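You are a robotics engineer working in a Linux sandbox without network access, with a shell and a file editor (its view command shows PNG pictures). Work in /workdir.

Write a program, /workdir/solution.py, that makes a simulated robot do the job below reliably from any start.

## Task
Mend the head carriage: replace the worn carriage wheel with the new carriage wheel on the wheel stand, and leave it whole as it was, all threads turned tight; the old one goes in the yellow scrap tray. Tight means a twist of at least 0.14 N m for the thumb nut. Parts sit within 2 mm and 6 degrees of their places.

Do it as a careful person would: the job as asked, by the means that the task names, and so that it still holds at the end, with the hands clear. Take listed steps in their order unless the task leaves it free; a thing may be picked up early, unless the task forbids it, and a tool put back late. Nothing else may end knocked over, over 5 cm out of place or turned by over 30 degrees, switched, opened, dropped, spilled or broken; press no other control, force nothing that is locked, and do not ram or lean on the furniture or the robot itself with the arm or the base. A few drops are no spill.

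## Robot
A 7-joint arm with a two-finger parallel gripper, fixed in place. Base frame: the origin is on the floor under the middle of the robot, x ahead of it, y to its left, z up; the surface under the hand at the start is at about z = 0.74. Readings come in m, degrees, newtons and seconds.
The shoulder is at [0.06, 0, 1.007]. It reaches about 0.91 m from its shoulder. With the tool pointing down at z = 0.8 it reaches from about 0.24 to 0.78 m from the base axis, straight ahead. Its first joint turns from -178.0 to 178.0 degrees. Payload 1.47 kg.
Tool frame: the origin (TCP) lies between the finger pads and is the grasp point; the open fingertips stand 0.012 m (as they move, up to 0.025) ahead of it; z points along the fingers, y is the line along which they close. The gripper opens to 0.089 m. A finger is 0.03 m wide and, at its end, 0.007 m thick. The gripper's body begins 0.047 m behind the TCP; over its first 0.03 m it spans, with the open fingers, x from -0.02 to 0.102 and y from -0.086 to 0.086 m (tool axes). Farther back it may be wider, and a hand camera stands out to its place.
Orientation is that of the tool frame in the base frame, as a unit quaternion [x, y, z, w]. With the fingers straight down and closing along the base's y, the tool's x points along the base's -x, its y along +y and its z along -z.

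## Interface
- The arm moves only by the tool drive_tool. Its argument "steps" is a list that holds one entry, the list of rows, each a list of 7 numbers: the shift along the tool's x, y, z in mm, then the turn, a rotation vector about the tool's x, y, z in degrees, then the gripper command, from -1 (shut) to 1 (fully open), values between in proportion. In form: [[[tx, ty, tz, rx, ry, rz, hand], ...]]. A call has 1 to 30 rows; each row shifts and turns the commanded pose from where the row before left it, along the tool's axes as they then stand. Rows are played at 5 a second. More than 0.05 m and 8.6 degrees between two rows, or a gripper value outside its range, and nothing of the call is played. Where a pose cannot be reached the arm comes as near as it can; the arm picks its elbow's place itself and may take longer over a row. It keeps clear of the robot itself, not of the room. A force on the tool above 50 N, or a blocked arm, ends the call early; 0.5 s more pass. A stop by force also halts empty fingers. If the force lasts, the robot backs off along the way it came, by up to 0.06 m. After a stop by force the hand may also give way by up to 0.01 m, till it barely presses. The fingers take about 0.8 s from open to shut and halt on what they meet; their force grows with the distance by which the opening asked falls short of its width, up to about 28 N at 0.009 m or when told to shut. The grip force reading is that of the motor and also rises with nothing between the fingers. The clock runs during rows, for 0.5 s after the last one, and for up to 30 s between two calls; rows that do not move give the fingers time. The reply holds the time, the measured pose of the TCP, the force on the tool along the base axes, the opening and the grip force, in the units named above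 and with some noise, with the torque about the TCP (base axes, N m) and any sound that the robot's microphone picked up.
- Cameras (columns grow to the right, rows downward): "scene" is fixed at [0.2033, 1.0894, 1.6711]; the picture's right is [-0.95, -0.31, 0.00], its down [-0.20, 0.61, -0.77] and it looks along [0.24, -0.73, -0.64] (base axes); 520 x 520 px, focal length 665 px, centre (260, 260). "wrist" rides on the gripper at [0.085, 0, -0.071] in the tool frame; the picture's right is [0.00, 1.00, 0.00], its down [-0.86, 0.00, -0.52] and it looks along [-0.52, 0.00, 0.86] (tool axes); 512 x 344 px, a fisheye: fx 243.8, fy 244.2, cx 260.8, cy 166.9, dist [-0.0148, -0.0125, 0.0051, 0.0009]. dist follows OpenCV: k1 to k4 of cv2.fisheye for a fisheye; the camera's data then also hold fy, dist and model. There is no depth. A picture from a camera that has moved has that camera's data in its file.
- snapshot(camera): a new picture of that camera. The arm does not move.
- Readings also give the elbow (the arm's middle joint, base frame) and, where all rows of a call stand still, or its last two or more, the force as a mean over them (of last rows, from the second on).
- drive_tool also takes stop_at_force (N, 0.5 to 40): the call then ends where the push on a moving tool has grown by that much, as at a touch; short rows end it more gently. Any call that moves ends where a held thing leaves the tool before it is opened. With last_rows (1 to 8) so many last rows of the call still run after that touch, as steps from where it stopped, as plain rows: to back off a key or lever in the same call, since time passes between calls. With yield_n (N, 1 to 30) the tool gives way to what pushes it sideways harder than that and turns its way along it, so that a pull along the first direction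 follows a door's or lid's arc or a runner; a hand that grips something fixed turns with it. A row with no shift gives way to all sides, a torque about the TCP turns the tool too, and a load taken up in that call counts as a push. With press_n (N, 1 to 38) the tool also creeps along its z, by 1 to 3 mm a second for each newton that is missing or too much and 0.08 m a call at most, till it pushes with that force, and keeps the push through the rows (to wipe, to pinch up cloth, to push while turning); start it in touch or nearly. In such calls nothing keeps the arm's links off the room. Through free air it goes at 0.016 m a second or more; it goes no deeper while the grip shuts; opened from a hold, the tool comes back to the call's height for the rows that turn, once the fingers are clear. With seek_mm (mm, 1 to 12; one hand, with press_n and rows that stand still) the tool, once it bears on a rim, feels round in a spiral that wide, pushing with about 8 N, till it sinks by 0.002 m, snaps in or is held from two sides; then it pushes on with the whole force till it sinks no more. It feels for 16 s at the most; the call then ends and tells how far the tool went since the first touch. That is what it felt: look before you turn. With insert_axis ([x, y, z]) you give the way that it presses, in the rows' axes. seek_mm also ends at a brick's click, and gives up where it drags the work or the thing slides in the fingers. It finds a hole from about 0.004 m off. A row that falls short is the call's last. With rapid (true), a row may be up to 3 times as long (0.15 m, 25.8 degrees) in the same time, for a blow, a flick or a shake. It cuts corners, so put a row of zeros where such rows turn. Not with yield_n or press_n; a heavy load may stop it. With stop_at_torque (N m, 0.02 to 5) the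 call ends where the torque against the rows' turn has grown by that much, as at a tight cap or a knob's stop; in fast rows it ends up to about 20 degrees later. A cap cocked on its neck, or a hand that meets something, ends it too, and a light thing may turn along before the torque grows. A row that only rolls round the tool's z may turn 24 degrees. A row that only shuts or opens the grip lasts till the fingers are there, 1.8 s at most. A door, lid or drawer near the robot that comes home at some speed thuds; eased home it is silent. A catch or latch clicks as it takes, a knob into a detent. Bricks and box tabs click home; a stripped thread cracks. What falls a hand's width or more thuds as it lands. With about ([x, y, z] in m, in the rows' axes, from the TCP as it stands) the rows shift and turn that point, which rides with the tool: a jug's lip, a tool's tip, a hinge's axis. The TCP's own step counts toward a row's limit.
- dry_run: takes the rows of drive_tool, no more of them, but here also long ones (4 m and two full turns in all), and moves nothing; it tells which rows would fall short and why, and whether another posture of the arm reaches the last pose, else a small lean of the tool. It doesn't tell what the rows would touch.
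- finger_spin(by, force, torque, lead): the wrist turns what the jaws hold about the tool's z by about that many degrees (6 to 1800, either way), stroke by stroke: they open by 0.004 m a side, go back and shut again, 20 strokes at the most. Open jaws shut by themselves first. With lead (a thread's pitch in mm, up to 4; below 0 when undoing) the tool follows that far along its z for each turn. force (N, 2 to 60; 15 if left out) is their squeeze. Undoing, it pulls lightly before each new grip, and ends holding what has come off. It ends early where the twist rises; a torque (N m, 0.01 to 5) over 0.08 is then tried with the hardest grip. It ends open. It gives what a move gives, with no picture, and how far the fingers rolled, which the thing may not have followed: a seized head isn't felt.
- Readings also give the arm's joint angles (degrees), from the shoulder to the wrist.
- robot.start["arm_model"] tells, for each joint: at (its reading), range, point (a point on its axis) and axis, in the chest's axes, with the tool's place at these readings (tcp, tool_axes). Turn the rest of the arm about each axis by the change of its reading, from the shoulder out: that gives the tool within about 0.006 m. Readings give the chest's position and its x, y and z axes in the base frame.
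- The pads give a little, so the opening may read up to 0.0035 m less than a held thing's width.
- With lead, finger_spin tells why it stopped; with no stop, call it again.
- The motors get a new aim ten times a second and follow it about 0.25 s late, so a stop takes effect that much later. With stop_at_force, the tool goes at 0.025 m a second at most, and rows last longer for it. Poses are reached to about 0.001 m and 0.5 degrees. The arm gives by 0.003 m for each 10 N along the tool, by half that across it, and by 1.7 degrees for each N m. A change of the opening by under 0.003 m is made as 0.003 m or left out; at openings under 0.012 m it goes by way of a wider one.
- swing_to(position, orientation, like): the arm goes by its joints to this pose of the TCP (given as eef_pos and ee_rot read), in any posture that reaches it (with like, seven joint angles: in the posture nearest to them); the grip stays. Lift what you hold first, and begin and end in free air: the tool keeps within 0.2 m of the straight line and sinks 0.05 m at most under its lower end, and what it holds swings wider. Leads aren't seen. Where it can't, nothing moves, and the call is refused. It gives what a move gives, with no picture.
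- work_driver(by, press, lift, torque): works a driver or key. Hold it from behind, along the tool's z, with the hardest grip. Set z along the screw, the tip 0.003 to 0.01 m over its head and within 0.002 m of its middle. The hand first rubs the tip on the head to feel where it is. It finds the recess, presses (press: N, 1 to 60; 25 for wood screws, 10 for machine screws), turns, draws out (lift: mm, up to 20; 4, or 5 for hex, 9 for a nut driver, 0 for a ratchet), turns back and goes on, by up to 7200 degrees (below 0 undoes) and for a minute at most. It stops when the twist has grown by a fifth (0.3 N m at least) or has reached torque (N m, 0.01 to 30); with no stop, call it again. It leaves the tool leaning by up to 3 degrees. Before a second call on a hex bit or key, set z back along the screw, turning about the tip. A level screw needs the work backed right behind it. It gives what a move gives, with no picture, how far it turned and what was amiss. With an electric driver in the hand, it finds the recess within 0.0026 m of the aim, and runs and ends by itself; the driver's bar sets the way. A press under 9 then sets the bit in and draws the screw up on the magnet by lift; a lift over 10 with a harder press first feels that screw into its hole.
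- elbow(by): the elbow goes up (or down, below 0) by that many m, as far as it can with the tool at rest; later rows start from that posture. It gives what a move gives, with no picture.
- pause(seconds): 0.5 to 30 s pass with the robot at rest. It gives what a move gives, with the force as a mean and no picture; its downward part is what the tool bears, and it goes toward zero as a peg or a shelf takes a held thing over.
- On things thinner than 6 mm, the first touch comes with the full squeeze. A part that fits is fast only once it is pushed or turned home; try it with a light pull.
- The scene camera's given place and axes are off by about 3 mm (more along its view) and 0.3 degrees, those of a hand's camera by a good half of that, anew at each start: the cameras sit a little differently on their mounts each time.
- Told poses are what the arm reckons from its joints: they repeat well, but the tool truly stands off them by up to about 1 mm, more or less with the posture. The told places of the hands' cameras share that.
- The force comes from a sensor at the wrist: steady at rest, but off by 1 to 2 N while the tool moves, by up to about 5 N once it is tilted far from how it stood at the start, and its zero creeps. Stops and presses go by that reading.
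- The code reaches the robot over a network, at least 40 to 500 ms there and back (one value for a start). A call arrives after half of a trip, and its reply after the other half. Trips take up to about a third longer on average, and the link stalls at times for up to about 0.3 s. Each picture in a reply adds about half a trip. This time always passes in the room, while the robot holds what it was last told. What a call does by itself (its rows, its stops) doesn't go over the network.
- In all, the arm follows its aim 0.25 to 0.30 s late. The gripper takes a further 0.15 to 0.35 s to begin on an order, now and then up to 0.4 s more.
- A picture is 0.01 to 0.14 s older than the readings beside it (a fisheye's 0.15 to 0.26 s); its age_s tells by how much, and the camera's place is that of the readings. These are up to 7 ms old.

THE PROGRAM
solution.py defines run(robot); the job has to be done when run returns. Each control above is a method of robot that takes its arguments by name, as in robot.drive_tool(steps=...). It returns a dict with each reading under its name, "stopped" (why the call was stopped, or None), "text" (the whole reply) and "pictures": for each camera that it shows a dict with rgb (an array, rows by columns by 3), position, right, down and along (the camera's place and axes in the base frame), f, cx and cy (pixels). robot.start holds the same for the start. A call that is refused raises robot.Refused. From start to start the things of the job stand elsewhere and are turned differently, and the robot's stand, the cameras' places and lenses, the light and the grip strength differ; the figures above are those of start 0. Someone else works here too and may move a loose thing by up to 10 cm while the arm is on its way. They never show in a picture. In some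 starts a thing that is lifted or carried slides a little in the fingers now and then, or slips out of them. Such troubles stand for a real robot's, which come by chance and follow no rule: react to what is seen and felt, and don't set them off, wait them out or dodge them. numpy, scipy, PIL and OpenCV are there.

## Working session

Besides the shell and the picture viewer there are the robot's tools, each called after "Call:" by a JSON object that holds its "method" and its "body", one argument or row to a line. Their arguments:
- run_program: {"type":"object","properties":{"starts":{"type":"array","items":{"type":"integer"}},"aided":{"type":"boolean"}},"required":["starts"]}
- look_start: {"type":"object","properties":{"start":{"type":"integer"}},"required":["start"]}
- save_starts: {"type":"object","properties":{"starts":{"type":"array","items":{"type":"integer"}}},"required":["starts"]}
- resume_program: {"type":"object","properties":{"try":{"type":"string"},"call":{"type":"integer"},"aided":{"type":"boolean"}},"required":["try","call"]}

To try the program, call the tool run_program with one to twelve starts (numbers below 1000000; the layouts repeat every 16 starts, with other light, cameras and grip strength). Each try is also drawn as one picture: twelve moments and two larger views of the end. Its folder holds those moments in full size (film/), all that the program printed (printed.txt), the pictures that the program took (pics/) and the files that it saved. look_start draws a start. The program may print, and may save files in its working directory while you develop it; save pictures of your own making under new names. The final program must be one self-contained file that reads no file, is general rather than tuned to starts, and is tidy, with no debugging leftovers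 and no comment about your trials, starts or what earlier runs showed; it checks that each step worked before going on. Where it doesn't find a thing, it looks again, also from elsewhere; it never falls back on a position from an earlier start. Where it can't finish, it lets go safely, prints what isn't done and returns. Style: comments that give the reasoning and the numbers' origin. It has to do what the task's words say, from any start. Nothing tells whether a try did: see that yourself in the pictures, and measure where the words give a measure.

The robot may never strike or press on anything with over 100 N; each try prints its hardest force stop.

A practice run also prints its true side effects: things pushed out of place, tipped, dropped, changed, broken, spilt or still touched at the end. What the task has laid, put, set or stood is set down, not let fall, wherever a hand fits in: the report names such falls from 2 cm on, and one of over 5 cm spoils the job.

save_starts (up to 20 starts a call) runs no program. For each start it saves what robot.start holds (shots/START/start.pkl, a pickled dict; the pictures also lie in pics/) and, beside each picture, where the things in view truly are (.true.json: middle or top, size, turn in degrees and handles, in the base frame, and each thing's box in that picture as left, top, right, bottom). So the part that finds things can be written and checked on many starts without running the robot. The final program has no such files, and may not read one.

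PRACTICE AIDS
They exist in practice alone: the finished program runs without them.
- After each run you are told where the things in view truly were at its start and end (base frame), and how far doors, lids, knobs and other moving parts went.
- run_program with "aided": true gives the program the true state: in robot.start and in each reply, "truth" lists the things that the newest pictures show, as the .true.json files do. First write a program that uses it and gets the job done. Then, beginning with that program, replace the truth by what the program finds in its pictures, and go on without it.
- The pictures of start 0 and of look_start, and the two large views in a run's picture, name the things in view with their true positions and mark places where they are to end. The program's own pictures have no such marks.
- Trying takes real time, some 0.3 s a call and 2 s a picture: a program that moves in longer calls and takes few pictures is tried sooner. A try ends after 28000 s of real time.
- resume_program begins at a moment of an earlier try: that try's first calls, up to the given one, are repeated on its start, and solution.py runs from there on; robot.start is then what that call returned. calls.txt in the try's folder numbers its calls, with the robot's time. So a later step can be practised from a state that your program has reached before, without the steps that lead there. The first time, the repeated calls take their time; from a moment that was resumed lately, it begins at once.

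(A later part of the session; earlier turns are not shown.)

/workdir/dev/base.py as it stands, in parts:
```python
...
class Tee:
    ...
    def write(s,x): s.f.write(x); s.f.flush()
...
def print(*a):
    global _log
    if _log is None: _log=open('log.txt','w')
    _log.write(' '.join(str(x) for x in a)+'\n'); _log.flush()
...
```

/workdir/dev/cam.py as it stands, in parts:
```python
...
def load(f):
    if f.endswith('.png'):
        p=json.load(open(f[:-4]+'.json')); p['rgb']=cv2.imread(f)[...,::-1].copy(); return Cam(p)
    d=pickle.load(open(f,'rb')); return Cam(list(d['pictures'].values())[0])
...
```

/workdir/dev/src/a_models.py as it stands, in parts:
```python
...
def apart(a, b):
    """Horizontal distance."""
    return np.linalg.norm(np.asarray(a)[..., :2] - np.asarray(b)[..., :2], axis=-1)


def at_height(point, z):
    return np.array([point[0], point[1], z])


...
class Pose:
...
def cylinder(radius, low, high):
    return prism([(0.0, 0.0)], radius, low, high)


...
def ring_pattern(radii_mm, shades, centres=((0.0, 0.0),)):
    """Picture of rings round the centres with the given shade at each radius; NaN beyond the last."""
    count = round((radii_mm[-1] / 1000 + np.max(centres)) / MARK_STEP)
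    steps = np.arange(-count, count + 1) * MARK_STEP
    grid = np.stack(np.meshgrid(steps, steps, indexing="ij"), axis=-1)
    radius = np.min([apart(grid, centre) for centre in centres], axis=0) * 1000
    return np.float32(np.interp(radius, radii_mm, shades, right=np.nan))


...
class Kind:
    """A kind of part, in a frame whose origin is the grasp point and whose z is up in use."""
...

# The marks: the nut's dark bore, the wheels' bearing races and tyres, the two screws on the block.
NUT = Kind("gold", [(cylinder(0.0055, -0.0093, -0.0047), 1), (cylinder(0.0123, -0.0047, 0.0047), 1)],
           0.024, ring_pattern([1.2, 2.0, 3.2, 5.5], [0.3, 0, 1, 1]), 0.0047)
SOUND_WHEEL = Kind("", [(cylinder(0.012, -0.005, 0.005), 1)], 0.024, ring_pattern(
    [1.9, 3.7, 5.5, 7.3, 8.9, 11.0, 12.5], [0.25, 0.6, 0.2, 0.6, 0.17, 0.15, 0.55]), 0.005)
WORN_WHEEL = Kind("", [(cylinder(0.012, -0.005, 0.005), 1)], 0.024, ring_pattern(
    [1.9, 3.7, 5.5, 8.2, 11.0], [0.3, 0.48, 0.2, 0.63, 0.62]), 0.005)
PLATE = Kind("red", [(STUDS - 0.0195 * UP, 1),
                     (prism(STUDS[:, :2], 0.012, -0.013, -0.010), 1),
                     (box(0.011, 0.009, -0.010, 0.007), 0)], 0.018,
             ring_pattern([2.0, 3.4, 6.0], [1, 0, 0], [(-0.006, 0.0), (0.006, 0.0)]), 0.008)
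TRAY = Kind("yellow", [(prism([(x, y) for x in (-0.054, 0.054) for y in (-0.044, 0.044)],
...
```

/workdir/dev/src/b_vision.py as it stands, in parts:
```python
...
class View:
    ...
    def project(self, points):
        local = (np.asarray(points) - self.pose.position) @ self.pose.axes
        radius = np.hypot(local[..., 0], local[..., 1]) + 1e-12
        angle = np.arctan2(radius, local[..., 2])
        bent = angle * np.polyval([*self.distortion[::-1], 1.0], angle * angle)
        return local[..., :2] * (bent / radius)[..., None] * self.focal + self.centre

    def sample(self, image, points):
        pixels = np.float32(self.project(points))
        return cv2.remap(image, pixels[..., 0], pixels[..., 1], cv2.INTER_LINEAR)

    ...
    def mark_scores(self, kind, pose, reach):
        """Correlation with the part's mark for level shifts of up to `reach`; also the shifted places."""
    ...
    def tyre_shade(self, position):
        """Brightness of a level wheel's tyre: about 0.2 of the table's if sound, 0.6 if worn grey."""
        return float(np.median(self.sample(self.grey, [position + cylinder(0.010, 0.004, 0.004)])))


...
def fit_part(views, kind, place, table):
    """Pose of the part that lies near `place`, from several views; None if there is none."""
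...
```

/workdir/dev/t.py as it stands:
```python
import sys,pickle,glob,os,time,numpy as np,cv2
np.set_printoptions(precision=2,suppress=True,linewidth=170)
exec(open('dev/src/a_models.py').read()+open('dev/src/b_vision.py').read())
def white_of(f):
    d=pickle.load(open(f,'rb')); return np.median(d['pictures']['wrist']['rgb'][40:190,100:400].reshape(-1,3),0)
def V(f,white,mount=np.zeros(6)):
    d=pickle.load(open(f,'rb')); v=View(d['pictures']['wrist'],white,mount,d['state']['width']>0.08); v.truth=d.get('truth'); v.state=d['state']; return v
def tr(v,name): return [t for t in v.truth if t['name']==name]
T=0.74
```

View /workdir/tmp/a.png

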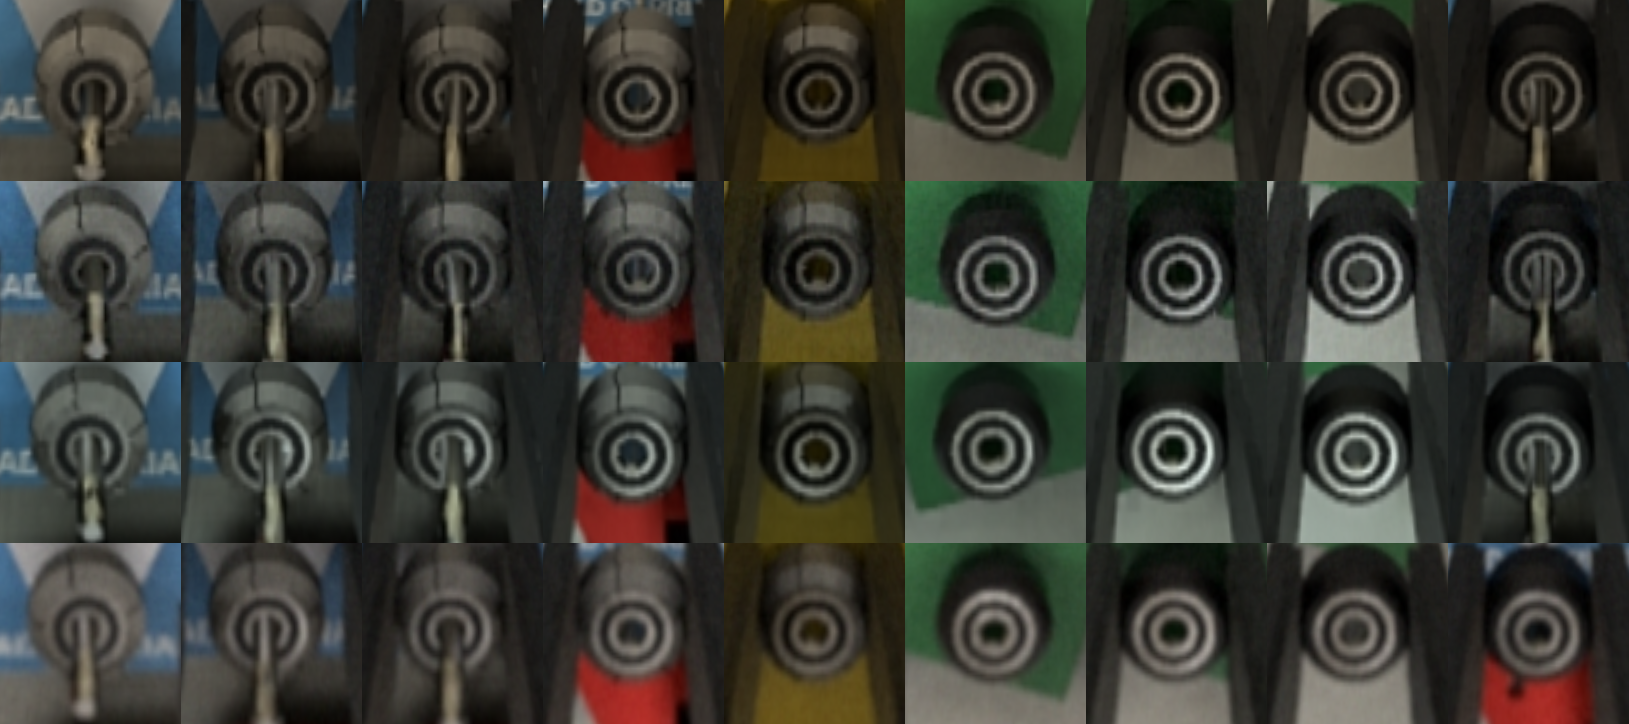

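```bash
cd /workdir && python3 - <<'EOF'
s=open('dev/src/a_models.py').read()
s=s.replace("return np.float32(np.interp(radius, radii_mm, shades, right=np.nan))","return np.float32(np.interp(radius, radii_mm, shades, left=np.nan, right=np.nan))")
s=s.replace("NaN beyond the last","NaN at other radii")
a=s.index("SOUND_WHEEL = "); b=s.index("PLATE = ")
s=s[:a]+'''WHEEL = Kind("", [(cylinder(0.012, -0.005, 0.005), 1)], 0.024,
             ring_pattern([2.4, 3.7, 5.2, 5.9, 7.4, 8.4], [0.3, 0.9, 0, 0, 1, 0.6]), 0.005)
'''+s[b:]
s=s.replace("ring_pattern([1.2, 2.0, 3.2, 5.5], [0.3, 0, 1, 1])","ring_pattern([0, 2.0, 3.2, 5.5], [0.3, 0, 1, 1])")
s=s.replace("ring_pattern([2.0, 3.4, 6.0], [1, 0, 0],","ring_pattern([0, 2.0, 3.4, 6.0], [1, 1, 0, 0],")
s=s.replace("the wheels' bearing races and tyres","the bearing's two bright races")
open('dev/src/a_models.py','w').write(s)
EOF
sed -i 's/SOUND_WHEEL/WHEEL/; s/WORN_WHEEL/WHEEL/' dev/t3.py; python3 dev/t3.py 2>&1 | grep '^w'
cat > dev/t4.py <<'EOF'
exec(open('dev/t.py').read())
mounts=pickle.load(open('tmp/mounts.pkl','rb'))
for f,s in [(f'runs/012_start{s}/{t}.pkl',s) for s in (2,5,7,9,13) for t in ('bare0','bare1','w1_pre','w0_over','o2','lost1','lost2')]+[(f'runs/016_start2/wflat_{i}.pkl',2) for i in range(3)]+[(f'runs/015_start5/wflat_{i}.pkl',5) for i in range(3)]:
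    if not os.path.exists(f): continue
    w=white_of(f'runs/012_start{s}/o0.pkl'); v=V(f,w,mounts[s]); ws=[t for t in v.truth if 'carriage wheel' in t['name']]
    out=[]
    for t in ws:
        p=np.array(t['centre'])
        if v.sample(v.seen,[[p]])[0,0]>0.5: out.append('%s%.2f/%.2f'%(t['name'][0],v.mark_scores(WHEEL,Pose(p,np.eye(3)),0.003)[0].max(),v.tyre_shade(p)))
    t0=time.time()
    sc,pl=v.mark_scores(WHEEL,Pose(at_height(v.pose.position,T+0.008),np.eye(3)),0.15)
    sc*=v.sample(v.seen,pl)
    for t in ws: sc[np.linalg.norm(v.project(pl)-v.project(t['centre']),axis=-1)<18]=0
    print(f[5:-4],out,'false %.2f'%sc.max(),v.project(pl[np.unravel_index(sc.argmax(),sc.shape)]).round(),'%.1fs'%(time.time()-t0))
EOF
python3 dev/t4.py
```

```text
w0_above   n= 8 score min 0.55 med 0.68 | mean [-0.01  0.45] sd [0.64 0.69] max 1.4
w0_grip    n= 8 score min 0.58 med 0.72 | mean [-0.46  0.28] sd [0.9  0.71] max 2.5
w0_look    n= 8 score min 0.52 med 0.58 | mean [-0.05  0.26] sd [0.64 0.77] max 1.2
w0_low     n= 7 score min 0.78 med 0.82 | mean [-0.61 -0.15] sd [0.62 0.53] max 1.5
w0_open    n= 8 score min 0.67 med 0.72 | mean [-0.37  0.33] sd [0.65 0.63] max 1.5
w0_over    n= 7 score min 0.79 med 0.87 | mean [-0.6   0.23] sd [0.75 0.52] max 2.3
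w0_rel     n= 7 score min 0.84 med 0.86 | mean [-0.94  0.1 ] sd [0.67 0.49] max 2.4
w0_tray    n= 7 score min 0.83 med 0.85 | mean [-0.67  0.06] sd [0.77 0.47] max 2.0
w0_up      n= 8 score min 0.80 med 0.83 | mean [-0.74  0.11] sd [0.66 0.67] max 1.6
w1_above   n= 7 score min 0.80 med 0.85 | mean [-0.45  0.41] sd [0.55 0.46] max 1.4
w1_at      n= 7 score min 0.80 med 0.84 | mean [-0.45  0.26] sd [0.58 0.62] max 1.6
w1_done    n= 4 score min 0.34 med 0.50 | mean [ 0.11 -0.46] sd [0.29 0.46] max 0.9
w1_grip    n= 7 score min 0.80 med 0.83 | mean [-0.54  0.25] sd [0.62 0.71] max 1.5
w1_look    n= 7 score min 0.76 med 0.79 | mean [-0.09  0.5 ] sd [0.62 0.53] max 1.3
w1_on      n= 7 score min 0.69 med 0.79 | mean [-0.6  -0.08] sd [0.63 0.53] max 1.8
w1_open    n= 7 score min 0.76 med 0.85 | mean [-0.57  0.3 ] sd [0.62 0.56] max 1.5
w1_pre     n= 7 score min 0.68 med 0.79 | mean [-0.1   0.31] sd [0.66 0.52] max 1.4
w1_up      n= 7 score min 0.83 med 0.85 | mean [-0.65  0.17] sd [0.48 0.61] max 1.5
012_start2/bare0 ['c0.65/0.20', 'c0.70/0.15', 'w0.53/0.66'] false 0.40 [334. 139.] 0.7s
012_start2/bare1 ['c0.69/0.24', 'c0.84/0.29', 'c0.88/0.21', 'w0.56/0.57'] false 0.40 [379. 147.] 0.5s
012_start2/w1_pre ['c0.77/0.14'] false 0.34 [292.  78.] 0.5s
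012_start2/w0_over ['c0.34/0.22', 'w0.82/0.60'] false 0.42 [187.  93.] 0.5s
012_start2/o2 ['c0.19/1.54', 'c0.28/1.12', 'w0.65/0.66'] false 0.36 [228. 138.] 0.4s
012_start5/bare0 ['c0.68/0.18', 'c0.66/0.15', 'c0.40/0.18', 'w0.64/0.64'] false 0.39 [334. 148.] 0.5s
012_start5/bare1 ['c0.74/0.24', 'c0.87/0.23', 'w0.62/0.54'] false 0.44 [379. 149.] 0.7s
012_start5/w1_pre ['c0.60/0.17', 'c0.77/0.13'] false 0.34 [244.  66.] 0.7s
012_start5/w0_over ['c0.38/0.24', 'w0.87/0.64'] false 0.41 [192.  96.] 0.7s
012_start5/o2 ['c0.24/1.00', 'c0.23/0.95', 'w0.71/0.58'] false 0.41 [292. 139.] 0.6s
012_start7/bare0 ['c0.52/0.14', 'c0.49/0.15', 'c0.32/0.29', 'w0.53/0.52'] false 0.34 [418. 148.] 0.7s
012_start7/bare1 ['c0.52/0.20', 'c0.74/0.23', 'w0.59/0.50'] false 0.37 [377. 148.] 0.7s
012_start7/lost1 ['c0.43/0.17', 'c0.21/0.16', 'c0.17/0.36', 'w0.78/0.55'] false 0.38 [144. 115.] 0.7s
012_start7/lost2 ['w0.88/0.57'] false 0.41 [112. 142.] 0.7s
012_start9/bare0 ['c0.69/0.20', 'c0.68/0.17', 'c0.69/0.19', 'w0.63/0.66'] false 0.37 [189. 148.] 0.7s
012_start9/bare1 ['c0.72/0.24', 'c0.86/0.26', 'w0.58/0.61'] false 0.41 [345.  55.] 0.7s
012_start9/w1_pre ['c0.58/0.26', 'c0.74/0.29', 'c0.81/0.17'] false 0.38 [183. 131.] 0.7s
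012_start9/w0_over ['c0.32/0.25', 'w0.84/0.64'] false 0.42 [192.  95.] 0.7s
012_start9/o2 ['c0.17/0.76', 'c0.19/1.03', 'w0.60/0.60'] false 0.35 [346.  63.] 0.7s
012_start13/bare0 ['c0.59/0.21', 'c0.54/0.25', 'c0.42/0.28', 'w0.56/0.65'] false 0.35 [405.  44.] 0.7s
012_start13/bare1 ['c0.53/0.23', 'c0.78/0.23', 'w0.56/0.60'] false 0.37 [378. 147.] 0.7s
012_start13/w1_pre ['c0.44/0.31', 'c0.41/0.42', 'c0.68/0.17'] false 0.33 [289.  77.] 0.4s
012_start13/w0_over ['c0.25/0.34', 'w0.87/0.60'] false 0.41 [191.  94.] 0.5s
016_start2/wflat_0 ['w0.82/0.66'] false 0.32 [126.  19.] 0.4s
016_start2/wflat_1 ['w0.83/0.70'] false 0.44 [130.  85.] 0.4s
016_start2/wflat_2 ['c0.36/0.20', 'w0.78/0.67'] false 0.39 [369.  33.] 0.5s
015_start5/wflat_0 ['w0.76/0.61'] false 0.32 [132.  19.] 0.4s
015_start5/wflat_1 ['w0.85/0.65'] false 0.39 [132.  87.] 0.4s
015_start5/wflat_2 ['c0.34/0.17', 'w0.75/0.63'] false 0.38 [371.  37.] 0.5s
```

```bash
cd /workdir && python3 dev/t1.py; cat > dev/t5.py <<'EOF'
exec(open('dev/t.py').read())
mounts=pickle.load(open('tmp/mounts.pkl','rb'))
K={'thumb nut':NUT,'worn carriage wheel':WHEEL,'front plate':PLATE}
cases=[(f'runs/{r}_start{s}/{t}_%d.pkl',s,nm,(0,1,2)) for r,s in (('015',5),('016',2)) for t,nm in (('side1','thumb nut'),('flip1','thumb nut'),('side2','thumb nut'),('back','thumb nut'),('oncar','thumb nut'),('wflat','worn carriage wheel'),('wside','worn carriage wheel'),('pflat','front plate'),('paskew','front plate'))]
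cases+=[('runs/012_start4/lost%d.pkl',4,'thumb nut',(1,2,3)),('runs/012_start7/lost%d.pkl',7,'worn carriage wheel',(1,2,3))]
for f,s,nm,idx in cases:
    w=white_of(f'runs/012_start{s}/o0.pkl'); vs=[V(f%i,w,mounts[s]) for i in idx]
    tcp=np.mean([v.state['eef_pos'] for v in vs[1:]],0)
    ts=tr(vs[1],nm) or tr(vs[0],nm)
    if not ts: print(f,'none'); continue
    t=min(ts,key=lambda t:apart(t['centre'],tcp)); p=np.array(t['centre']); t0=time.time()
    r=fit_part(vs,K[nm],p+[0.004,-0.005,0],T)
    print(f[5:-7],'true',p,t['yaw'],t['tilt'],t['foot_top_z'],'| q%.2f'%fit_part.quality,None if r is None else ((r.position-p)*1000,'tilt %.0f yaw %.0f'%(r.tilt,r.yaw),r.axes[:,2]),'%.1fs'%(time.time()-t0))
EOF
python3 dev/t5.py
```

```text
2 [1, 1, 1, 5] plate [-0.72  0.56 -8.01] [-1.66  1.55 -0.91] q0.85 | mount [1.81 1.84 0.34] [-0.08  0.02 -0.01] car [-0.57 -0.68] -0.25 [9.   0.22] t3.1
     tray [-1.5   2.36] -0 q0.91 [-0.65 -1.41] 180 q0.98 -90.0 stand [(13, np.float64(0.78))] wheel [array([0., 0.])] 1 0.77
3 [2, 1, 3, 7] plate [-1.79  1.2  -6.24] [-0.39  1.92 -0.18] q0.85 | mount [1.09 1.15 0.11] [-0.06  0.04  0.01] car [-1.65  0.3 ] -0.09 [9.   0.29] t3.3
     tray [-1.46  4.02] -0 q0.91 [-1.52 -0.12] 180 q0.97 -90.0 stand [(339, np.float64(0.66)), (10, np.float64(0.63)), (397, np.float64(0.66))] wheel [array([-0.8,  0.8])] 1 0.81
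4 [3, 1, 2, 8] plate [-0.14  0.81 -7.52] [-1.14  2.87  0.06] q0.81 | mount [2.46 0.87 0.33] [-0.05  0.04  0.01] car [ 0.4  -0.93] -0.14 [9.   0.31] t1.8
     tray [-0.29  2.93] -180 q0.90 [ 0.77 -1.15] 180 q0.98 -90.0 stand [(14, np.float64(0.74)), (336, np.float64(0.85))] wheel [array([ 0.8, -0.8])] 1 0.79
5 [2, 1, 2, 8] plate [-0.33 -1.18 -3.22] [0.05 1.3  0.71] q0.76 | mount [-0.6   0.19 -2.97] [-0.03  0.    0.  ] car [-0.02 -0.88] -0.04 [9.   0.26] t1.8
     tray [-0.11  3.78] -180 q0.91 [ 0.42 -0.57] -180 q0.98 -90.0 stand [(292, np.float64(0.74)), (10, np.float64(0.68))] wheel [array([-0.4, -0.4])] 1 0.78
6 [2, 1, 2, 6] plate [-0.66  1.97 -7.8 ] [-0.44  2.06 -0.19] q0.78 | mount [ 1.95  1.4  -0.88] [-0.05  0.03  0.  ] car [-0.45  0.57] -0.11 [9.   0.41] t1.8
     tray [-1.74  4.16] 0 q0.90 [-0.39  0.37] -0 q0.97 -90.0 stand [(11, np.float64(0.58)), (322, np.float64(0.78))] wheel [array([0. , 1.2])] 1 0.74
7 [2, 1, 3, 5] plate [-2.04  1.47 -4.34] [-1.47  2.14 -0.64] q0.72 | mount [ 2.2   0.16 -2.94] [-0.04  0.03  0.  ] car [-0.53  0.57] -0.02 [9.   0.32] t1.9
     tray [-0.96  4.82] -180 q0.89 [0.02 0.17] 0 q0.99 -90.0 stand [(303, np.float64(0.84)), (13, np.float64(0.57)), (360, np.float64(0.83))] wheel [array([-0.4,  1.2])] 1 0.67
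8 [1, 1, 1, 4] plate [-1.59 -1.76 -5.78] [-0.01  1.03  1.15] q0.85 | mount [-0.07  1.21 -2.18] [-0.07  0.    0.  ] car [-1.69 -1.19] -0.10 [9.   0.34] t2.0
     tray [-2.47  2.58] 180 q0.89 [-0.94 -2.13] 180 q0.97 -90.0 stand [(12, np.float64(0.52))] wheel [array([-2. , -0.8])] 1 0.79
9 [2, 1, 1, 6] plate [-0.26 -1.79 -5.42] [0.6  1.47 0.6 ] q0.74 | mount [-1.88  0.37  2.54] [-0.07 -0.04 -0.01] car [ 0.3  -0.27] -0.23 [9.   0.34] t1.7
     tray [0.57 3.42] -0 q0.91 [ 0.92 -0.35] -0 q0.98 -90.0 stand [(6, np.float64(0.64))] wheel [array([0.8, 0. ])] 1 0.85
11 [2, 1, 2, 6] plate [ 0.38  0.52 -3.24] [0.03 0.56 0.74] q0.86 | mount [-0.05  0.24  1.21] [-0.05  0.01  0.  ] car [0.25 0.73] 0.06 [9.   0.32] t2.1
     tray [-0.55  4.64] 180 q0.91 [0.39 0.63] -180 q0.98 -90.0 stand [(8, np.float64(0.69)), (312, np.float64(0.78))] wheel [array([-0.4,  0.8])] 1 0.81
13 [2, 1, 2, 4] plate [-0.17  0.62 -5.94] [-0.23  2.61  0.35] q0.80 | mount [ 1.15  0.74 -2.27] [-0.05  0.04  0.02] car [0.37 0.03] 0.20 [9.   0.29] t2.5
     tray [-0.36  4.44] -180 q0.89 [0.31 0.41] -180 q0.98 -90.0 stand [(12, np.float64(0.55)), (305, np.float64(0.83))] wheel [array([0.8, 0.8])] 1 0.74
14 [2, 1, 3, 8] plate [ 0.22  0.13 -5.28] [-0.14  0.85  1.09] q0.87 | mount [-0.21  1.2  -0.24] [-0.06 -0.   -0.  ] car [0.08 0.53] -0.24 [9.   0.43] t1.7
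     tray [-0.06  3.75] -180 q0.91 [0.87 0.51] 0 q0.97 -90.0 stand [(10, np.float64(0.68)), (276, np.float64(0.74)), (332, np.float64(0.73))] wheel [array([0. , 0.4])] 1 0.83
15 [2, 1, 3, 6] plate [ 0.5  -0.22 -3.21] [0.01 2.5  0.56] q0.74 | mount [-0.32 -0.23 -1.32] [ 0.01 -0.01  0.  ] car [0.7  0.01] 0.21 [9.   0.38] t2.3
     tray [0.46 1.19] -161 q0.91 [ 1.39 -0.14] -161 q0.99 -71.0 stand [(290, np.float64(0.87)), (8, np.float64(0.59)), (347, np.float64(0.89))] wheel [array([0.8, 0. ])] 1 0.76
015_start5/side1 true [0.56 0.26 0.75] 89.0 90 [0.735, 0.77] | q0.89 (array([-2.77,  0.1 , -0.26]), 'tilt 85 yaw 106', array([-1.  ,  0.01,  0.09])) 1.8s
015_start5/flip1 true [0.55 0.25 0.75] 136.0 180 [0.74, 0.754] | q0.79 (array([-0.36,  0.05, -2.71]), 'tilt 177 yaw -156', array([-0.05, -0.01, -1.  ])) 1.8s
015_start5/side2 true [0.56 0.26 0.75] 90.0 90 [0.735, 0.77] | q0.84 (array([ 1.8 , -0.95, -0.27]), 'tilt 96 yaw 100', array([ 0.99, -0.01, -0.1 ])) 1.7s
015_start5/back true [0.55 0.26 0.75] 44.0 0 [0.74, 0.754] | q0.85 (array([-0.45, -0.56,  2.07]), 'tilt 9 yaw 83', array([0.16, 0.04, 0.99])) 2.1s
015_start5/oncar true [0.69 0.04 0.75] 20.0 35 [0.739, 0.77] | q0.89 (array([-1.49,  0.18,  1.27]), 'tilt 41 yaw 137', array([-0.56,  0.34,  0.76])) 1.8s
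015_start5/wflat true [0.56 0.26 0.74] -90.0 0 [0.74, 0.75] | q0.77 (array([ 0. , -0.2,  0. ]), 'tilt 0 yaw 0', array([0., 0., 1.])) 1.5s
015_start5/wside true [0.58 0.26 0.74] -96.0 0 [0.74, 0.75] | q0.84 (array([ 0.4, -1. ,  0. ]), 'tilt 0 yaw 0', array([0., 0., 1.])) 1.5s
015_start5/pflat true [0.57 0.07 0.75] -90.0 0 [0.74, 0.767] | q0.93 (array([ 7.31, -0.63,  5.61]), 'tilt 0 yaw 0', array([-0.  , -0.01,  1.  ])) 1.7s
015_start5/paskew true [0.7  0.09 0.77] -69.0 25 [0.74, 0.809] | q0.71 (array([10.53, -1.44, 11.13]), 'tilt 32 yaw -100', array([-0.19, -0.49,  0.85])) 1.8s
016_start2/side1 true [0.61 0.15 0.75] 90.0 90 [0.736, 0.769] | q0.90 (array([-3.52, -0.77,  0.81]), 'tilt 85 yaw 113', array([-1.  ,  0.02,  0.09])) 1.7s
016_start2/flip1 true [0.6  0.16 0.75] 127.0 180 [0.74, 0.754] | q0.81 (array([-0.59, -0.46, -2.74]), 'tilt 178 yaw -160', array([-0.04, -0.01, -1.  ])) 1.2s
016_start2/side2 true [0.61 0.16 0.75] 90.0 90 [0.735, 0.769] | q0.86 (array([ 1.16, -0.86, -0.02]), 'tilt 96 yaw -143', array([ 0.99, -0.  , -0.1 ])) 1.0s
016_start2/back true [0.6  0.16 0.75] 37.0 0 [0.74, 0.754] | q0.86 (array([-0.5 , -0.38,  2.33]), 'tilt 13 yaw 73', array([0.23, 0.01, 0.97])) 1.2s
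016_start2/oncar true [0.65 0.05 0.75] -15.0 0 [0.74, 0.754] | q0.92 (array([-0.2 ,  0.5 ,  2.55]), 'tilt 4 yaw 8', array([0.01, 0.06, 1.  ])) 1.2s
016_start2/wflat true [0.6  0.16 0.74] -90.0 0 [0.74, 0.75] | q0.79 (array([-0.8, -1. ,  0. ]), 'tilt 0 yaw 0', array([0., 0., 1.])) 1.3s
016_start2/wside true [0.6  0.14 0.74] -88.0 0 [0.74, 0.75] | q0.79 (array([-0.4, -0.2,  0. ]), 'tilt 0 yaw 0', array([0., 0., 1.])) 1.0s
016_start2/pflat true [ 0.62 -0.03  0.75] -90.0 0 [0.74, 0.767] | q0.94 (array([ 7.36, -0.17,  5.64]), 'tilt 0 yaw -0', array([ 0., -0.,  1.])) 1.6s
016_start2/paskew true [ 0.75 -0.01  0.77] -66.0 36 [0.727, 0.811] | q0.89 (array([ 6.63, -2.36,  5.27]), 'tilt 39 yaw 15', array([-0.04, -0.62,  0.78])) 2.1s
012_start4/los true [0.64 0.11 0.75] 49.0 0 [0.74, 0.754] | q0.91 (array([ 0.48, -0.99,  1.66]), 'tilt 4 yaw 23', array([0.07, 0.01, 1.  ])) 1.5s
012_start7/los true [0.65 0.2  0.75] -64.0 0 [0.744, 0.754] | q0.79 (array([-0.8,  1. , -1. ]), 'tilt 0 yaw 0', array([0., 0., 1.])) 1.0s
```

```bash
cd /workdir && cat dev/f.sh; sed -n '/^OFF/,+14p' runs/012_start5/log.txt | head -32 | cut -c1-230; echo ....; tail -62 runs/012_start5/log.txt | cut -c1-260
```

```text
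#!/bin/bash
sed "s/tilt \[[^]]*\]//; s/j7 [-0-9.]*//; s/'stops so far[^']*'//; s/'mean force[^']*'//; s/: the force on the tool changed by as much as was a[ske]*/ TOUCH/; s/ T \[[^]]*\]//; s/\[\]$//" "$@" | cut -c1-210
OFF 12
go t 150.5 [0.7161 0.0601 0.8134] err [ 0.1  0.4 -0.5] yaw 155.2 tilt [-0.3 -0.3] F [0.0, 0.0, -0.3] T [0.0, 0.0, 0.0] w 0.0236 28.2 j7 28.1 []
go t 152.7 [0.7164 0.0184 0.8136] err [ 0.4  0.4 -0.3] yaw 155.2 tilt [-0.3 -0.2] F [0.0, -0.2, 0.0] T [0.03, 0.01, -0.01] w 0.0236 27.5 j7 24.3 []
go t 154.9 [0.6157 0.0179 0.8137] err [-0.3 -0.1 -0.2] yaw -180.0 tilt [-0.3 -0.1] F [-0.1, 0.4, -0.5] T [-0.06, 0.01, 0.0] w 0.0236 27.9 j7 1.7 []
go t 157.8 [0.471  0.1479 0.8139] err [ 0.  -0.1  0. ] yaw 179.9 tilt [-0.3 -0.1] F [0.1, -0.2, -0.2] T [0.02, 0.02, 0.0] w 0.0236 27.9 j7 20.7 []
go t 159.2 [0.4707 0.1473 0.774 ] err [-0.3 -0.7  0. ] yaw 179.9 tilt [ 0. -0.] F [-0.2, -0.1, 0.0] T [0.03, -0.02, 0.01] w 0.0236 27.8 j7 21.4 []
go t 162.5 [0.4716 0.1476 0.7686] err [ 0.6 -0.4  4.6] yaw 179.9 tilt [ 0. -0.] F [-0.1, 0.0, 0.4] T [0.0, 0.01, 0.0] w 0.0236 27.9 j7 21.5 ['stopped in row 9: the force on the tool changed by as much as was aske']
      thumb nut [0.472, 0.148, 0.747] 105.0 0 [0.74, 0.754]
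hand t 164.1 [0.4716 0.1476 0.7686] err [0. 0. 0.] yaw 179.9 tilt [ 0. -0.] F [0.1, 0.0, 0.2] T [0.0, 0.02, 0.0] w 0.0361 0.0 j7 21.5 []
go t 166.4 [0.4711 0.1478 0.8252] err [-0.5  0.2  0.2] yaw 179.9 tilt [ 0. -0.] F [0.3, -0.3, 0.1] T [0.05, 0.05, 0.0] w 0.0361 0.0 j7 20.6 []
      thumb nut [0.472, 0.148, 0.747] 105.0 0 [0.74, 0.754]
go t 169.8 [0.7161 0.1173 0.8296] err [ 0.1  1.  -0.4] yaw -124.7 tilt [-0.4 -0.1] F [-0.4, -0.3, 0.0] T [0.05, -0.05, -0.02] w 0.0308 0.0 j7 -41.3 []
go t 172.6 [0.7156 0.1174 0.8017] err [-0.4  1.1 -1.3] yaw -124.8 tilt [-0.4 -0.1] F [-0.2, 0.0, 0.4] T [0.0, -0.02, 0.0] w 0.0308 0.1 j7 -41.0 []
go t 174.4 [0.7159 0.1175 0.8024] err [-0.1  1.2 -0.6] yaw -94.9 tilt [-0.2 -0.2] F [0.0, 0.1, 0.1] T [-0.02, 0.0, -0.01] w 0.0312 0.0 j7 -68.4 []
strokes t 184.4 [0.7161 0.1155 0.803 ] err [ 0.1 -0.8 -0.3] yaw -94.8 tilt [ 0.1 -0.1] F [1.5, -3.1, -0.1] T [-0.09, -0.06, -0.03] w 0.0243 27.7 j7 -68.5 []
OFF 13
go t 323.2 [0.7156 0.1174 0.8138] err [-0.4  1.1 -0.4] yaw -94.7 tilt [-0.2  0. ] F [0.2, -0.4, -0.1] T [0.06, 0.03, -0.01] w 0.0236 27.8 j7 -68.4 []
go t 325.4 [0.7158 0.1588 0.8141] err [-0.2  0.8 -0.1] yaw -94.8 tilt [-0.1 -0.1] F [0.1, -0.5, -0.3] T [0.06, 0.0, -0.01] w 0.0236 27.4 j7 -65.1 []
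go t 328.6 [0.6151 0.1587 0.8135] err [-0.9  0.7 -0.7] yaw -179.7 tilt [-0.1  0.1] F [-0.2, -0.2, -0.6] T [0.01, -0.04, -0.01] w 0.0236 28.3 j7 16.0 []
go t 329.8 [0.6003 0.1487 0.8143] err [-0.7  0.7  0.1] yaw -179.5 tilt [-0.1  0.2] F [-0.1, -0.5, 0.0] T [0.07, -0.01, 0.0] w 0.0236 27.3 j7 15.2 []
go t 331.4 [0.6005 0.1489 0.7732] err [-0.5  0.9 -0.8] yaw -179.5 tilt [-0.1  0.1] F [0.2, -0.1, -0.2] T [0.02, 0.03, 0.0] w 0.0236 28.1 j7 15.3 []
go t 334.8 [0.6009 0.1488 0.7682] err [-0.1  0.8  4.2] yaw -179.5 tilt [-0.1  0.1] F [0.4, -0.4, 0.3] T [0.05, 0.02, -0.01] w 0.0236 27.7 j7 15.3 ['stopped in row 9: the force on the tool changed by as much as was aske']
      thumb nut [0.6, 0.15, 0.747] 165.0 0 [0.74, 0.754]
hand t 336.5 [0.6009 0.1488 0.7682] err [0. 0. 0.] yaw -179.5 tilt [-0.1  0.1] F [0.1, -0.4, 0.4] T [0.05, 0.02, 0.0] w 0.0361 0.1 j7 15.3 []
go t 339.1 [0.6008 0.1492 0.8256] err [-0.1  0.4  0.6] yaw -179.5 tilt [-0.1  0.1] F [0.2, -0.1, 0.3] T [0.0, 0.04, 0.0] w 0.0361 0.0 j7 15.3 []
      thumb nut [0.599, 0.15, 0.747] 165.0 0 [0.74, 0.754]
go t 341.4 [0.6551 0.0875 0.8299] err [-0.4 -0.5 -0. ] yaw -180.0 tilt [-0.1 -0. ] F [0.1, -0.1, 0.0] T [0.01, 0.02, 0.0] w 0.0312 0.2 j7 8.2 []
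go t 344.2 [0.655  0.0878 0.8029] err [-0.5 -0.2 -0.1] yaw -180.0 tilt [-0.1 -0. ] F [0.2, -0.2, 0.1] T [0.02, 0.03, 0.0] w 0.0308 0.0 j7 8.3 []
go t 345.9 [0.6551 0.0878 0.8036] err [-0.4 -0.2  0.6] yaw -150.2 tilt [-0.1 -0.1] F [0.2, -0.3, 0.0] T [0.03, 0.03, -0.01] w 0.0312 0.0 j7 -18.6 []
strokes t 356.1 [0.6547 0.0866 0.8039] err [-0.8 -1.4  0.6] yaw -150.1 tilt [-0.2 -0.2] F [-1.8, -2.2, 0.9] T [0.03, 0.05, -0.02] w 0.0236 27.7 j7 -18.7 []
OFF 12
go t 484.3 [0.6544 0.0879 0.8138] err [-1.1 -0.1 -0.1] yaw -150.3 tilt [ 0.2 -0.3] F [-0.1, -0.3, -0.3] T [0.06, -0.02, -0.01] w 0.0243 27.8 j7 -17.9 []
....
hand t 834.7 [0.654  0.087  0.8079] err [-1.1  0.1 -0.2] yaw 150.5 tilt [ 0.2 -0.1] F [-0.1, -0.3, -0.1] T [0.05, -0.01, 0.0] w 0.0304 0.0 j7 36.0 []
go t 836.1 [0.654  0.0869 0.8066] err [-0.4 -0.3 -0.4] yaw 150.5 tilt [ 0.2 -0.1] F [-0.1, -0.5, -0.3] T [0.07, -0.02, 0.0] w 0.0304 0.1 j7 36.0 []
strokes t 845.4 [0.6544 0.0879 0.8064] err [ 0.   0.7 -0.3] yaw 150.3 tilt [ 0.1 -0.1] F [3.4, -0.1, -0.1] T [0.04, -0.02, 0.02] w 0.0243 27.7 j7 36.2 []
strokes t 855.3 [0.6543 0.0879 0.8063] err [-0.1  0.7 -0.1] yaw 150.3 tilt [ 0.3 -0.2] F [3.4, 0.1, 0.0] T [0.03, 0.01, 0.02] w 0.0243 28.0 j7 36.2 []
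strokes t 864.6 [0.6545 0.0878 0.8058] err [ 0.1  0.6 -0.3] yaw 150.1 tilt [ 0.2 -0.3] F [3.0, -0.4, -0.1] T [0.06, -0.02, 0.02] w 0.0243 27.8 j7 36.4 []
strokes t 874.2 [0.654  0.0879 0.8054] err [-0.4  0.7 -0.4] yaw 150.5 tilt [0.2 0.2] F [0.6, -0.4, 0.1] T [0.11, -0.03, 0.0] w 0.0243 28.2 j7 35.8 []
strokes t 883.6 [0.654  0.088  0.8059] err [-0.4  0.8  0.4] yaw 150.3 tilt [0.1 0.1] F [0.6, -0.2, 0.2] T [0.09, -0.05, 0.02] w 0.0243 28.5 j7 35.9 []
strokes t 893.6 [0.6542 0.0878 0.8052] err [-0.2  0.6  0. ] yaw 150.3 tilt [ 0.2 -0.2] F [3.6, -0.4, -0.4] T [0.07, 0.01, 0.02] w 0.0243 27.4 j7 36.2 []
strokes t 903.3 [0.6541 0.0878 0.8048] err [-0.3  0.6 -0.1] yaw 150.1 tilt [ 0.1 -0.1] F [2.8, 0.0, 0.0] T [0.07, -0.03, 0.02] w 0.0243 27.9 j7 36.3 []
strokes t 912.7 [0.6542 0.0878 0.8046] err [-0.2  0.6  0. ] yaw 150.6 tilt [ 0.2 -0.1] F [2.2, 0.1, -0.1] T [0.06, -0.09, 0.02] w 0.0239 28.0 j7 35.8 []
strokes t 922.7 [0.6541 0.0879 0.8044] err [-0.3  0.7  0.1] yaw 150.5 tilt [ 0.2 -0.1] F [0.4, -0.2, -0.4] T [0.1, -0.04, -0.01] w 0.0239 28.0 j7 35.9 []
strokes t 933.4 [0.6544 0.0875 0.804 ] err [0.  0.3 0. ] yaw 150.2 tilt [ 0.3 -0.1] F [3.0, -0.6, -0.1] T [0.06, -0.04, 0.03] w 0.0239 28.1 j7 36.1 []
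strokes t 943.0 [0.6544 0.0876 0.8038] err [0.  0.4 0.1] yaw 150.2 tilt [ 0.1 -0. ] F [3.2, 0.0, -0.1] T [0.09, -0.02, 0.02] w 0.0239 28.5 j7 36.1 []
strokes t 950.1 [0.654  0.0879 0.8035] err [-0.4  0.7  0.1] yaw 151.9 tilt [ 0.2 -0.2] F [0.0, -0.6, 0.0] T [0.09, 0.01, 0.0] w 0.0312 0.1 j7 34.7 ['stopped in row 17: the torque grew by the amount asked; the commanded ']
      thumb nut [0.655, 0.088, 0.781] 76.0 0 [0.774, 0.788]
hand t 951.3 [0.6541 0.0878 0.8037] err [ 0.1 -0.1  0.2] yaw 151.9 tilt [ 0.2 -0.2] F [0.1, -0.6, 0.0] T [0.09, 0.01, 0.0] w 0.0312 0.1 j7 34.6 []
go t 953.5 [0.6546 0.0872 0.8029] err [ 0.2 -0.  -0.1] yaw -164.8 tilt [-0.3  0.2] F [-0.2, -0.4, 0.0] T [0.08, -0.01, -0.01] w 0.0312 0.1 j7 -5.0 []
hand t 955.0 [0.6548 0.0871 0.8029] err [ 0.4 -0.1 -0.1] yaw -164.8 tilt [-0.2  0.1] F [0.4, -2.4, 0.2] T [0.05, -0.01, -0.01] w 0.0243 27.9 j7 -4.9 []
tight t 957.6 [0.6548 0.0871 0.8029] err [ 0.4 -0.1 -0.1] yaw -168.2 tilt [-0.3  0.2] F [0.1, -1.4, 0.1] T [0.1, 0.0, 0.02] w 0.0243 27.8 j7 -2.0 ['stopped in row 5: the torque grew by the amount asked; the commanded p']
still t 959.0 [0.6548 0.0871 0.8029] err [0. 0. 0.] yaw -168.2 tilt [-0.3  0.2] F [0.1, -0.8, 0.0] T [0.08, 0.02, 0.02] w 0.0243 28.0 j7 -2.0 []
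      thumb nut [0.655, 0.088, 0.781] 72.0 0 [0.774, 0.788]
hand t 960.5 [0.6548 0.0871 0.8029] err [0. 0. 0.] yaw -168.2 tilt [-0.3  0.2] F [-0.1, -0.8, 0.0] T [0.12, -0.01, 0.0] w 0.0304 0.0 j7 -2.0 []
go t 962.3 [0.6551 0.087  0.8298] err [ 0.3 -0.1 -0.2] yaw -168.2 tilt [-0.3  0.2] F [-0.2, -0.8, -0.2] T [0.12, -0.02, -0.01] w 0.0304 0.0 j7 -2.1 []
go t 964.6 [0.6551 0.087  0.8296] err [ 0.3 -0.1 -0.4] yaw -168.2 tilt [-0.3  0.2] F [0.0, -0.6, -0.1] T [0.09, 0.01, 0.0] w 0.0334 0.1 j7 -2.1 []
go t 967.0 [0.4319 0.1479 0.8293] err [-0.1 -0.1 -0.7] yaw -180.0 tilt [0.2 0.1] F [-0.1, -0.7, -0.1] T [0.12, 0.0, 0.01] w 0.0334 0.0 j7 21.6 []
go t 968.9 [0.4719 0.1473 0.8242] err [-0.1 -0.7 -0.8] yaw -180.0 tilt [0.  0.1] F [-0.3, -0.7, 0.1] T [0.12, -0.04, -0.01] w 0.0334 0.1 j7 20.5 []
go t 970.3 [0.4724 0.1477 0.7878] err [ 0.4 -0.3  0.3] yaw -180.0 tilt [0.1 0.1] F [0.0, -0.6, -0.1] T [0.1, 0.0, 0.0] w 0.0334 0.1 j7 21.4 []
go t 972.8 [0.4721 0.1474 0.7693] err [ 0.1 -0.6 -0.2] yaw -180.0 tilt [0.1 0.1] F [0.0, -0.8, 0.0] T [0.12, 0.01, -0.01] w 0.0334 0.0 j7 21.8 []
hand t 975.0 [0.4721 0.1474 0.7695] err [ 0.1 -0.6  0. ] yaw -180.0 tilt [0.1 0.1] F [0.1, -0.8, 0.2] T [0.11, 0.04, 0.0] w 0.0236 27.8 j7 21.8 []
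go t 977.1 [0.4718 0.1473 0.8147] err [-0.2 -0.7 -0.3] yaw -180.0 tilt [0.1 0.1] F [-0.1, -0.7, -0.4] T [0.13, -0.02, 0.0] w 0.0236 28.4 j7 20.7 []
go t 980.7 [0.6158 0.0179 0.815 ] err [-0.2 -0.1  0. ] yaw -180.0 tilt [0.1 0.1] F [-0.3, -0.5, -0.5] T [0.09, -0.04, -0.01] w 0.0236 27.7 j7 2.0 []
go t 982.6 [0.7157 0.0181 0.8157] err [-0.3  0.1  0.7] yaw 155.0 tilt [ 0.3 -0.2] F [-0.1, -0.7, 0.0] T [0.12, -0.01, 0.0] w 0.0236 28.1 j7 24.8 []
go t 984.4 [0.7159 0.0596 0.8148] err [ 0.1 -0.1 -0.2] yaw 155.2 tilt [ 0.2 -0. ] F [-0.1, -0.8, -0.5] T [0.14, -0.02, 0.0] w 0.0236 28.0 j7 28.5 []
      thumb nut [0.716, 0.06, 0.79] 80.0 0 [0.783, 0.798]
go t 989.2 [0.7161 0.059  0.8099] err [ 0.3 -0.7  5.9] yaw 155.2 tilt [ 0.3 -0.2] F [0.3, -0.9, 0.5] T [0.11, 0.0, 0.0] w 0.0236 27.5 j7 28.5 ['stopped in row 17: the force on the tool changed by as much as was ask']
      thumb nut [0.716, 0.06, 0.785] 80.0 0 [0.778, 0.792]
first t 991.5 [0.7162 0.059  0.8098] err [ 0.1  0.  -0.1] yaw 94.9 tilt [ 0.  -0.3] F [0.1, -1.1, -0.4] T [0.09, 0.03, 0.01] w 0.0236 28.2 j7 83.7 []
hand t 993.1 [0.7161 0.0595 0.8099] err [0.  0.5 0. ] yaw 95.1 tilt [ 0.  -0.3] F [0.1, -0.5, 0.1] T [0.09, 0.01, -0.01] w 0.0312 0.1 j7 83.7 []
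go t 994.2 [0.7154 0.0609 0.8062] err [-0.4  1.2 -0.8] yaw 95.1 tilt [ 0.  -0.3] F [0.1, -0.5, -0.1] T [0.08, 0.02, -0.01] w 0.0312 0.1 j7 83.8 []
strokes t 1003.1 [0.7161 0.0605 0.8067] err [0.3 0.8 0. ] yaw 94.9 tilt [-0.1 -0.1] F [4.0, -0.3, 0.0] T [0.11, 0.11, 0.02] w 0.0236 27.9 j7 83.8 []
strokes t 1012.7 [0.716  0.0606 0.8055] err [ 0.2  0.9 -0.9] yaw 95.1 tilt [-0.1 -0.1] F [2.9, -0.7, -0.1] T [0.16, 0.04, 0.03] w 0.0236 28.3 j7 83.7 []
strokes t 1021.9 [0.716  0.06   0.8057] err [ 0.2  0.3 -0.4] yaw 95.1 tilt [-0.1 -0.1] F [1.1, -1.4, -0.2] T [0.11, 0.04, -0.01] w 0.0239 27.8 j7 83.6 []
strokes t 1031.5 [0.716 0.06  0.806] err [0.2 0.3 0.2] yaw 94.9 tilt [ 0.  -0.2] F [0.7, -1.1, 0.2] T [0.09, 0.0, 0.0] w 0.0239 27.8 j7 83.8 []
strokes t 1041.5 [0.716  0.0601 0.8056] err [0.2 0.4 0.1] yaw 94.9 tilt [-0.2 -0. ] F [0.5, -1.1, 0.0] T [0.13, 0.05, 0.0] w 0.0239 27.5 j7 83.8 []
strokes t 1052.1 [0.7161 0.0604 0.8049] err [ 0.3  0.7 -0.3] yaw 94.9 tilt [-0.2 -0. ] F [0.2, -0.6, 0.3] T [0.1, 0.03, 0.0] w 0.0239 27.7 j7 83.8 []
strokes t 1062.2 [0.716  0.0599 0.8042] err [ 0.2  0.2 -0.7] yaw 95.2 tilt [ 0.1 -0.1] F [1.2, -0.8, 0.2] T [0.12, 0.02, -0.03] w 0.0239 27.5 j7 83.5 []
strokes t 1072.6 [0.716  0.0595 0.806 ] err [ 0.2 -0.2  1.4] yaw 94.8 tilt [-0.1 -0.1] F [1.0, -2.7, 2.2] T [0.08, 0.05, -0.01] w 0.0239 28.2 j7 84.0 []
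strokes t 1081.5 [0.716  0.0598 0.8059] err [0.2 0.1 1.6] yaw 95.2 tilt [-0.1 -0.1] F [0.1, -1.1, 2.4] T [0.1, 0.05, 0.0] w 0.0243 28.2 j7 83.6 []
strokes t 1091.1 [0.7159 0.0606 0.8051] err [0.1 0.9 1.1] yaw 95.1 tilt [ 0. -0.] F [2.7, -0.2, 0.2] T [0.11, 0.03, 0.03] w 0.0243 27.6 j7 83.7 []
strokes t 1100.7 [0.716  0.0597 0.8045] err [0.2 0.1 0.8] yaw 94.9 tilt [-0.1 -0.1] F [1.8, -2.2, 0.2] T [0.08, 0.03, 0.01] w 0.0243 27.9 j7 83.7 []
strokes t 1107.7 [0.7158 0.0601 0.8041] err [0.  0.5 0.7] yaw 95.7 tilt [ 0. -0.] F [-0.1, -0.3, 0.2] T [0.06, -0.01, -0.01] w 0.0304 0.0 j7 83.1 ['stopped in row 17: the torque grew by the amount asked; the commanded ']
      thumb nut [0.716, 0.06, 0.781] 95.0 0 [0.774, 0.788]
hand t 1109.7 [0.7158 0.0601 0.8032] err [ 0.   0.  -0.9] yaw 95.7 tilt [ 0. -0.] F [-0.1, -0.5, 0.1] T [0.09, 0.0, -0.01] w 0.0304 0.1 j7 83.0 []
go t 1111.9 [0.7162 0.0593 0.8036] err [ 0.5 -0.4  0.6] yaw 140.2 tilt [ 0.1 -0.1] F [0.0, -0.5, 0.2] T [0.08, 0.0, 0.0] w 0.0304 0.0 j7 42.4 []
hand t 1113.7 [0.7161 0.0591 0.8034] err [ 0.4 -0.6  0.4] yaw 140.0 tilt [-0.  -0.1] F [-0.4, -0.7, 0.2] T [0.1, 0.0, 0.0] w 0.0236 28.2 j7 42.5 []
tight t 1117.5 [0.7161 0.0591 0.8034] err [ 0.4 -0.6  0.4] yaw 134.0 tilt [-0.  -0.1] F [-0.1, -0.4, 0.2] T [0.08, 0.0, 0.02] w 0.0236 28.3 j7 48.0 ['stopped in row 7: the torque grew by the amount asked; the commanded p']
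still t 1118.9 [0.7161 0.0591 0.8034] err [0. 0. 0.] yaw 134.0 tilt [-0.  -0.1] F [0.0, -0.5, 0.2] T [0.09, 0.0, 0.01] w 0.0236 28.1 j7 48.0 []
      thumb nut [0.716, 0.06, 0.781] 89.0 0 [0.774, 0.788]
hand t 1120.5 [0.7161 0.0591 0.8035] err [0.  0.  0.1] yaw 134.0 tilt [-0.  -0.1] F [0.0, -0.4, 0.1] T [0.08, 0.01, 0.0] w 0.0312 0.1 j7 48.0 []
go t 1122.3 [0.7157 0.0593 0.8305] err [-0.4  0.2  0.5] yaw 134.0 tilt [-0.  -0.1] F [0.0, -0.5, 0.3] T [0.08, 0.01, 0.0] w 0.0312 0.0 j7 48.1 []
go t 1125.5 [0.5856 0.0877 0.9801] err [-0.4 -0.3  0.1] yaw -179.9 tilt [24.4  0. ] F [0.0, -0.9, 0.4] T [0.14, 0.04, 0.05] w 0.0885 0.0 j7 17.2 []
DONE
```

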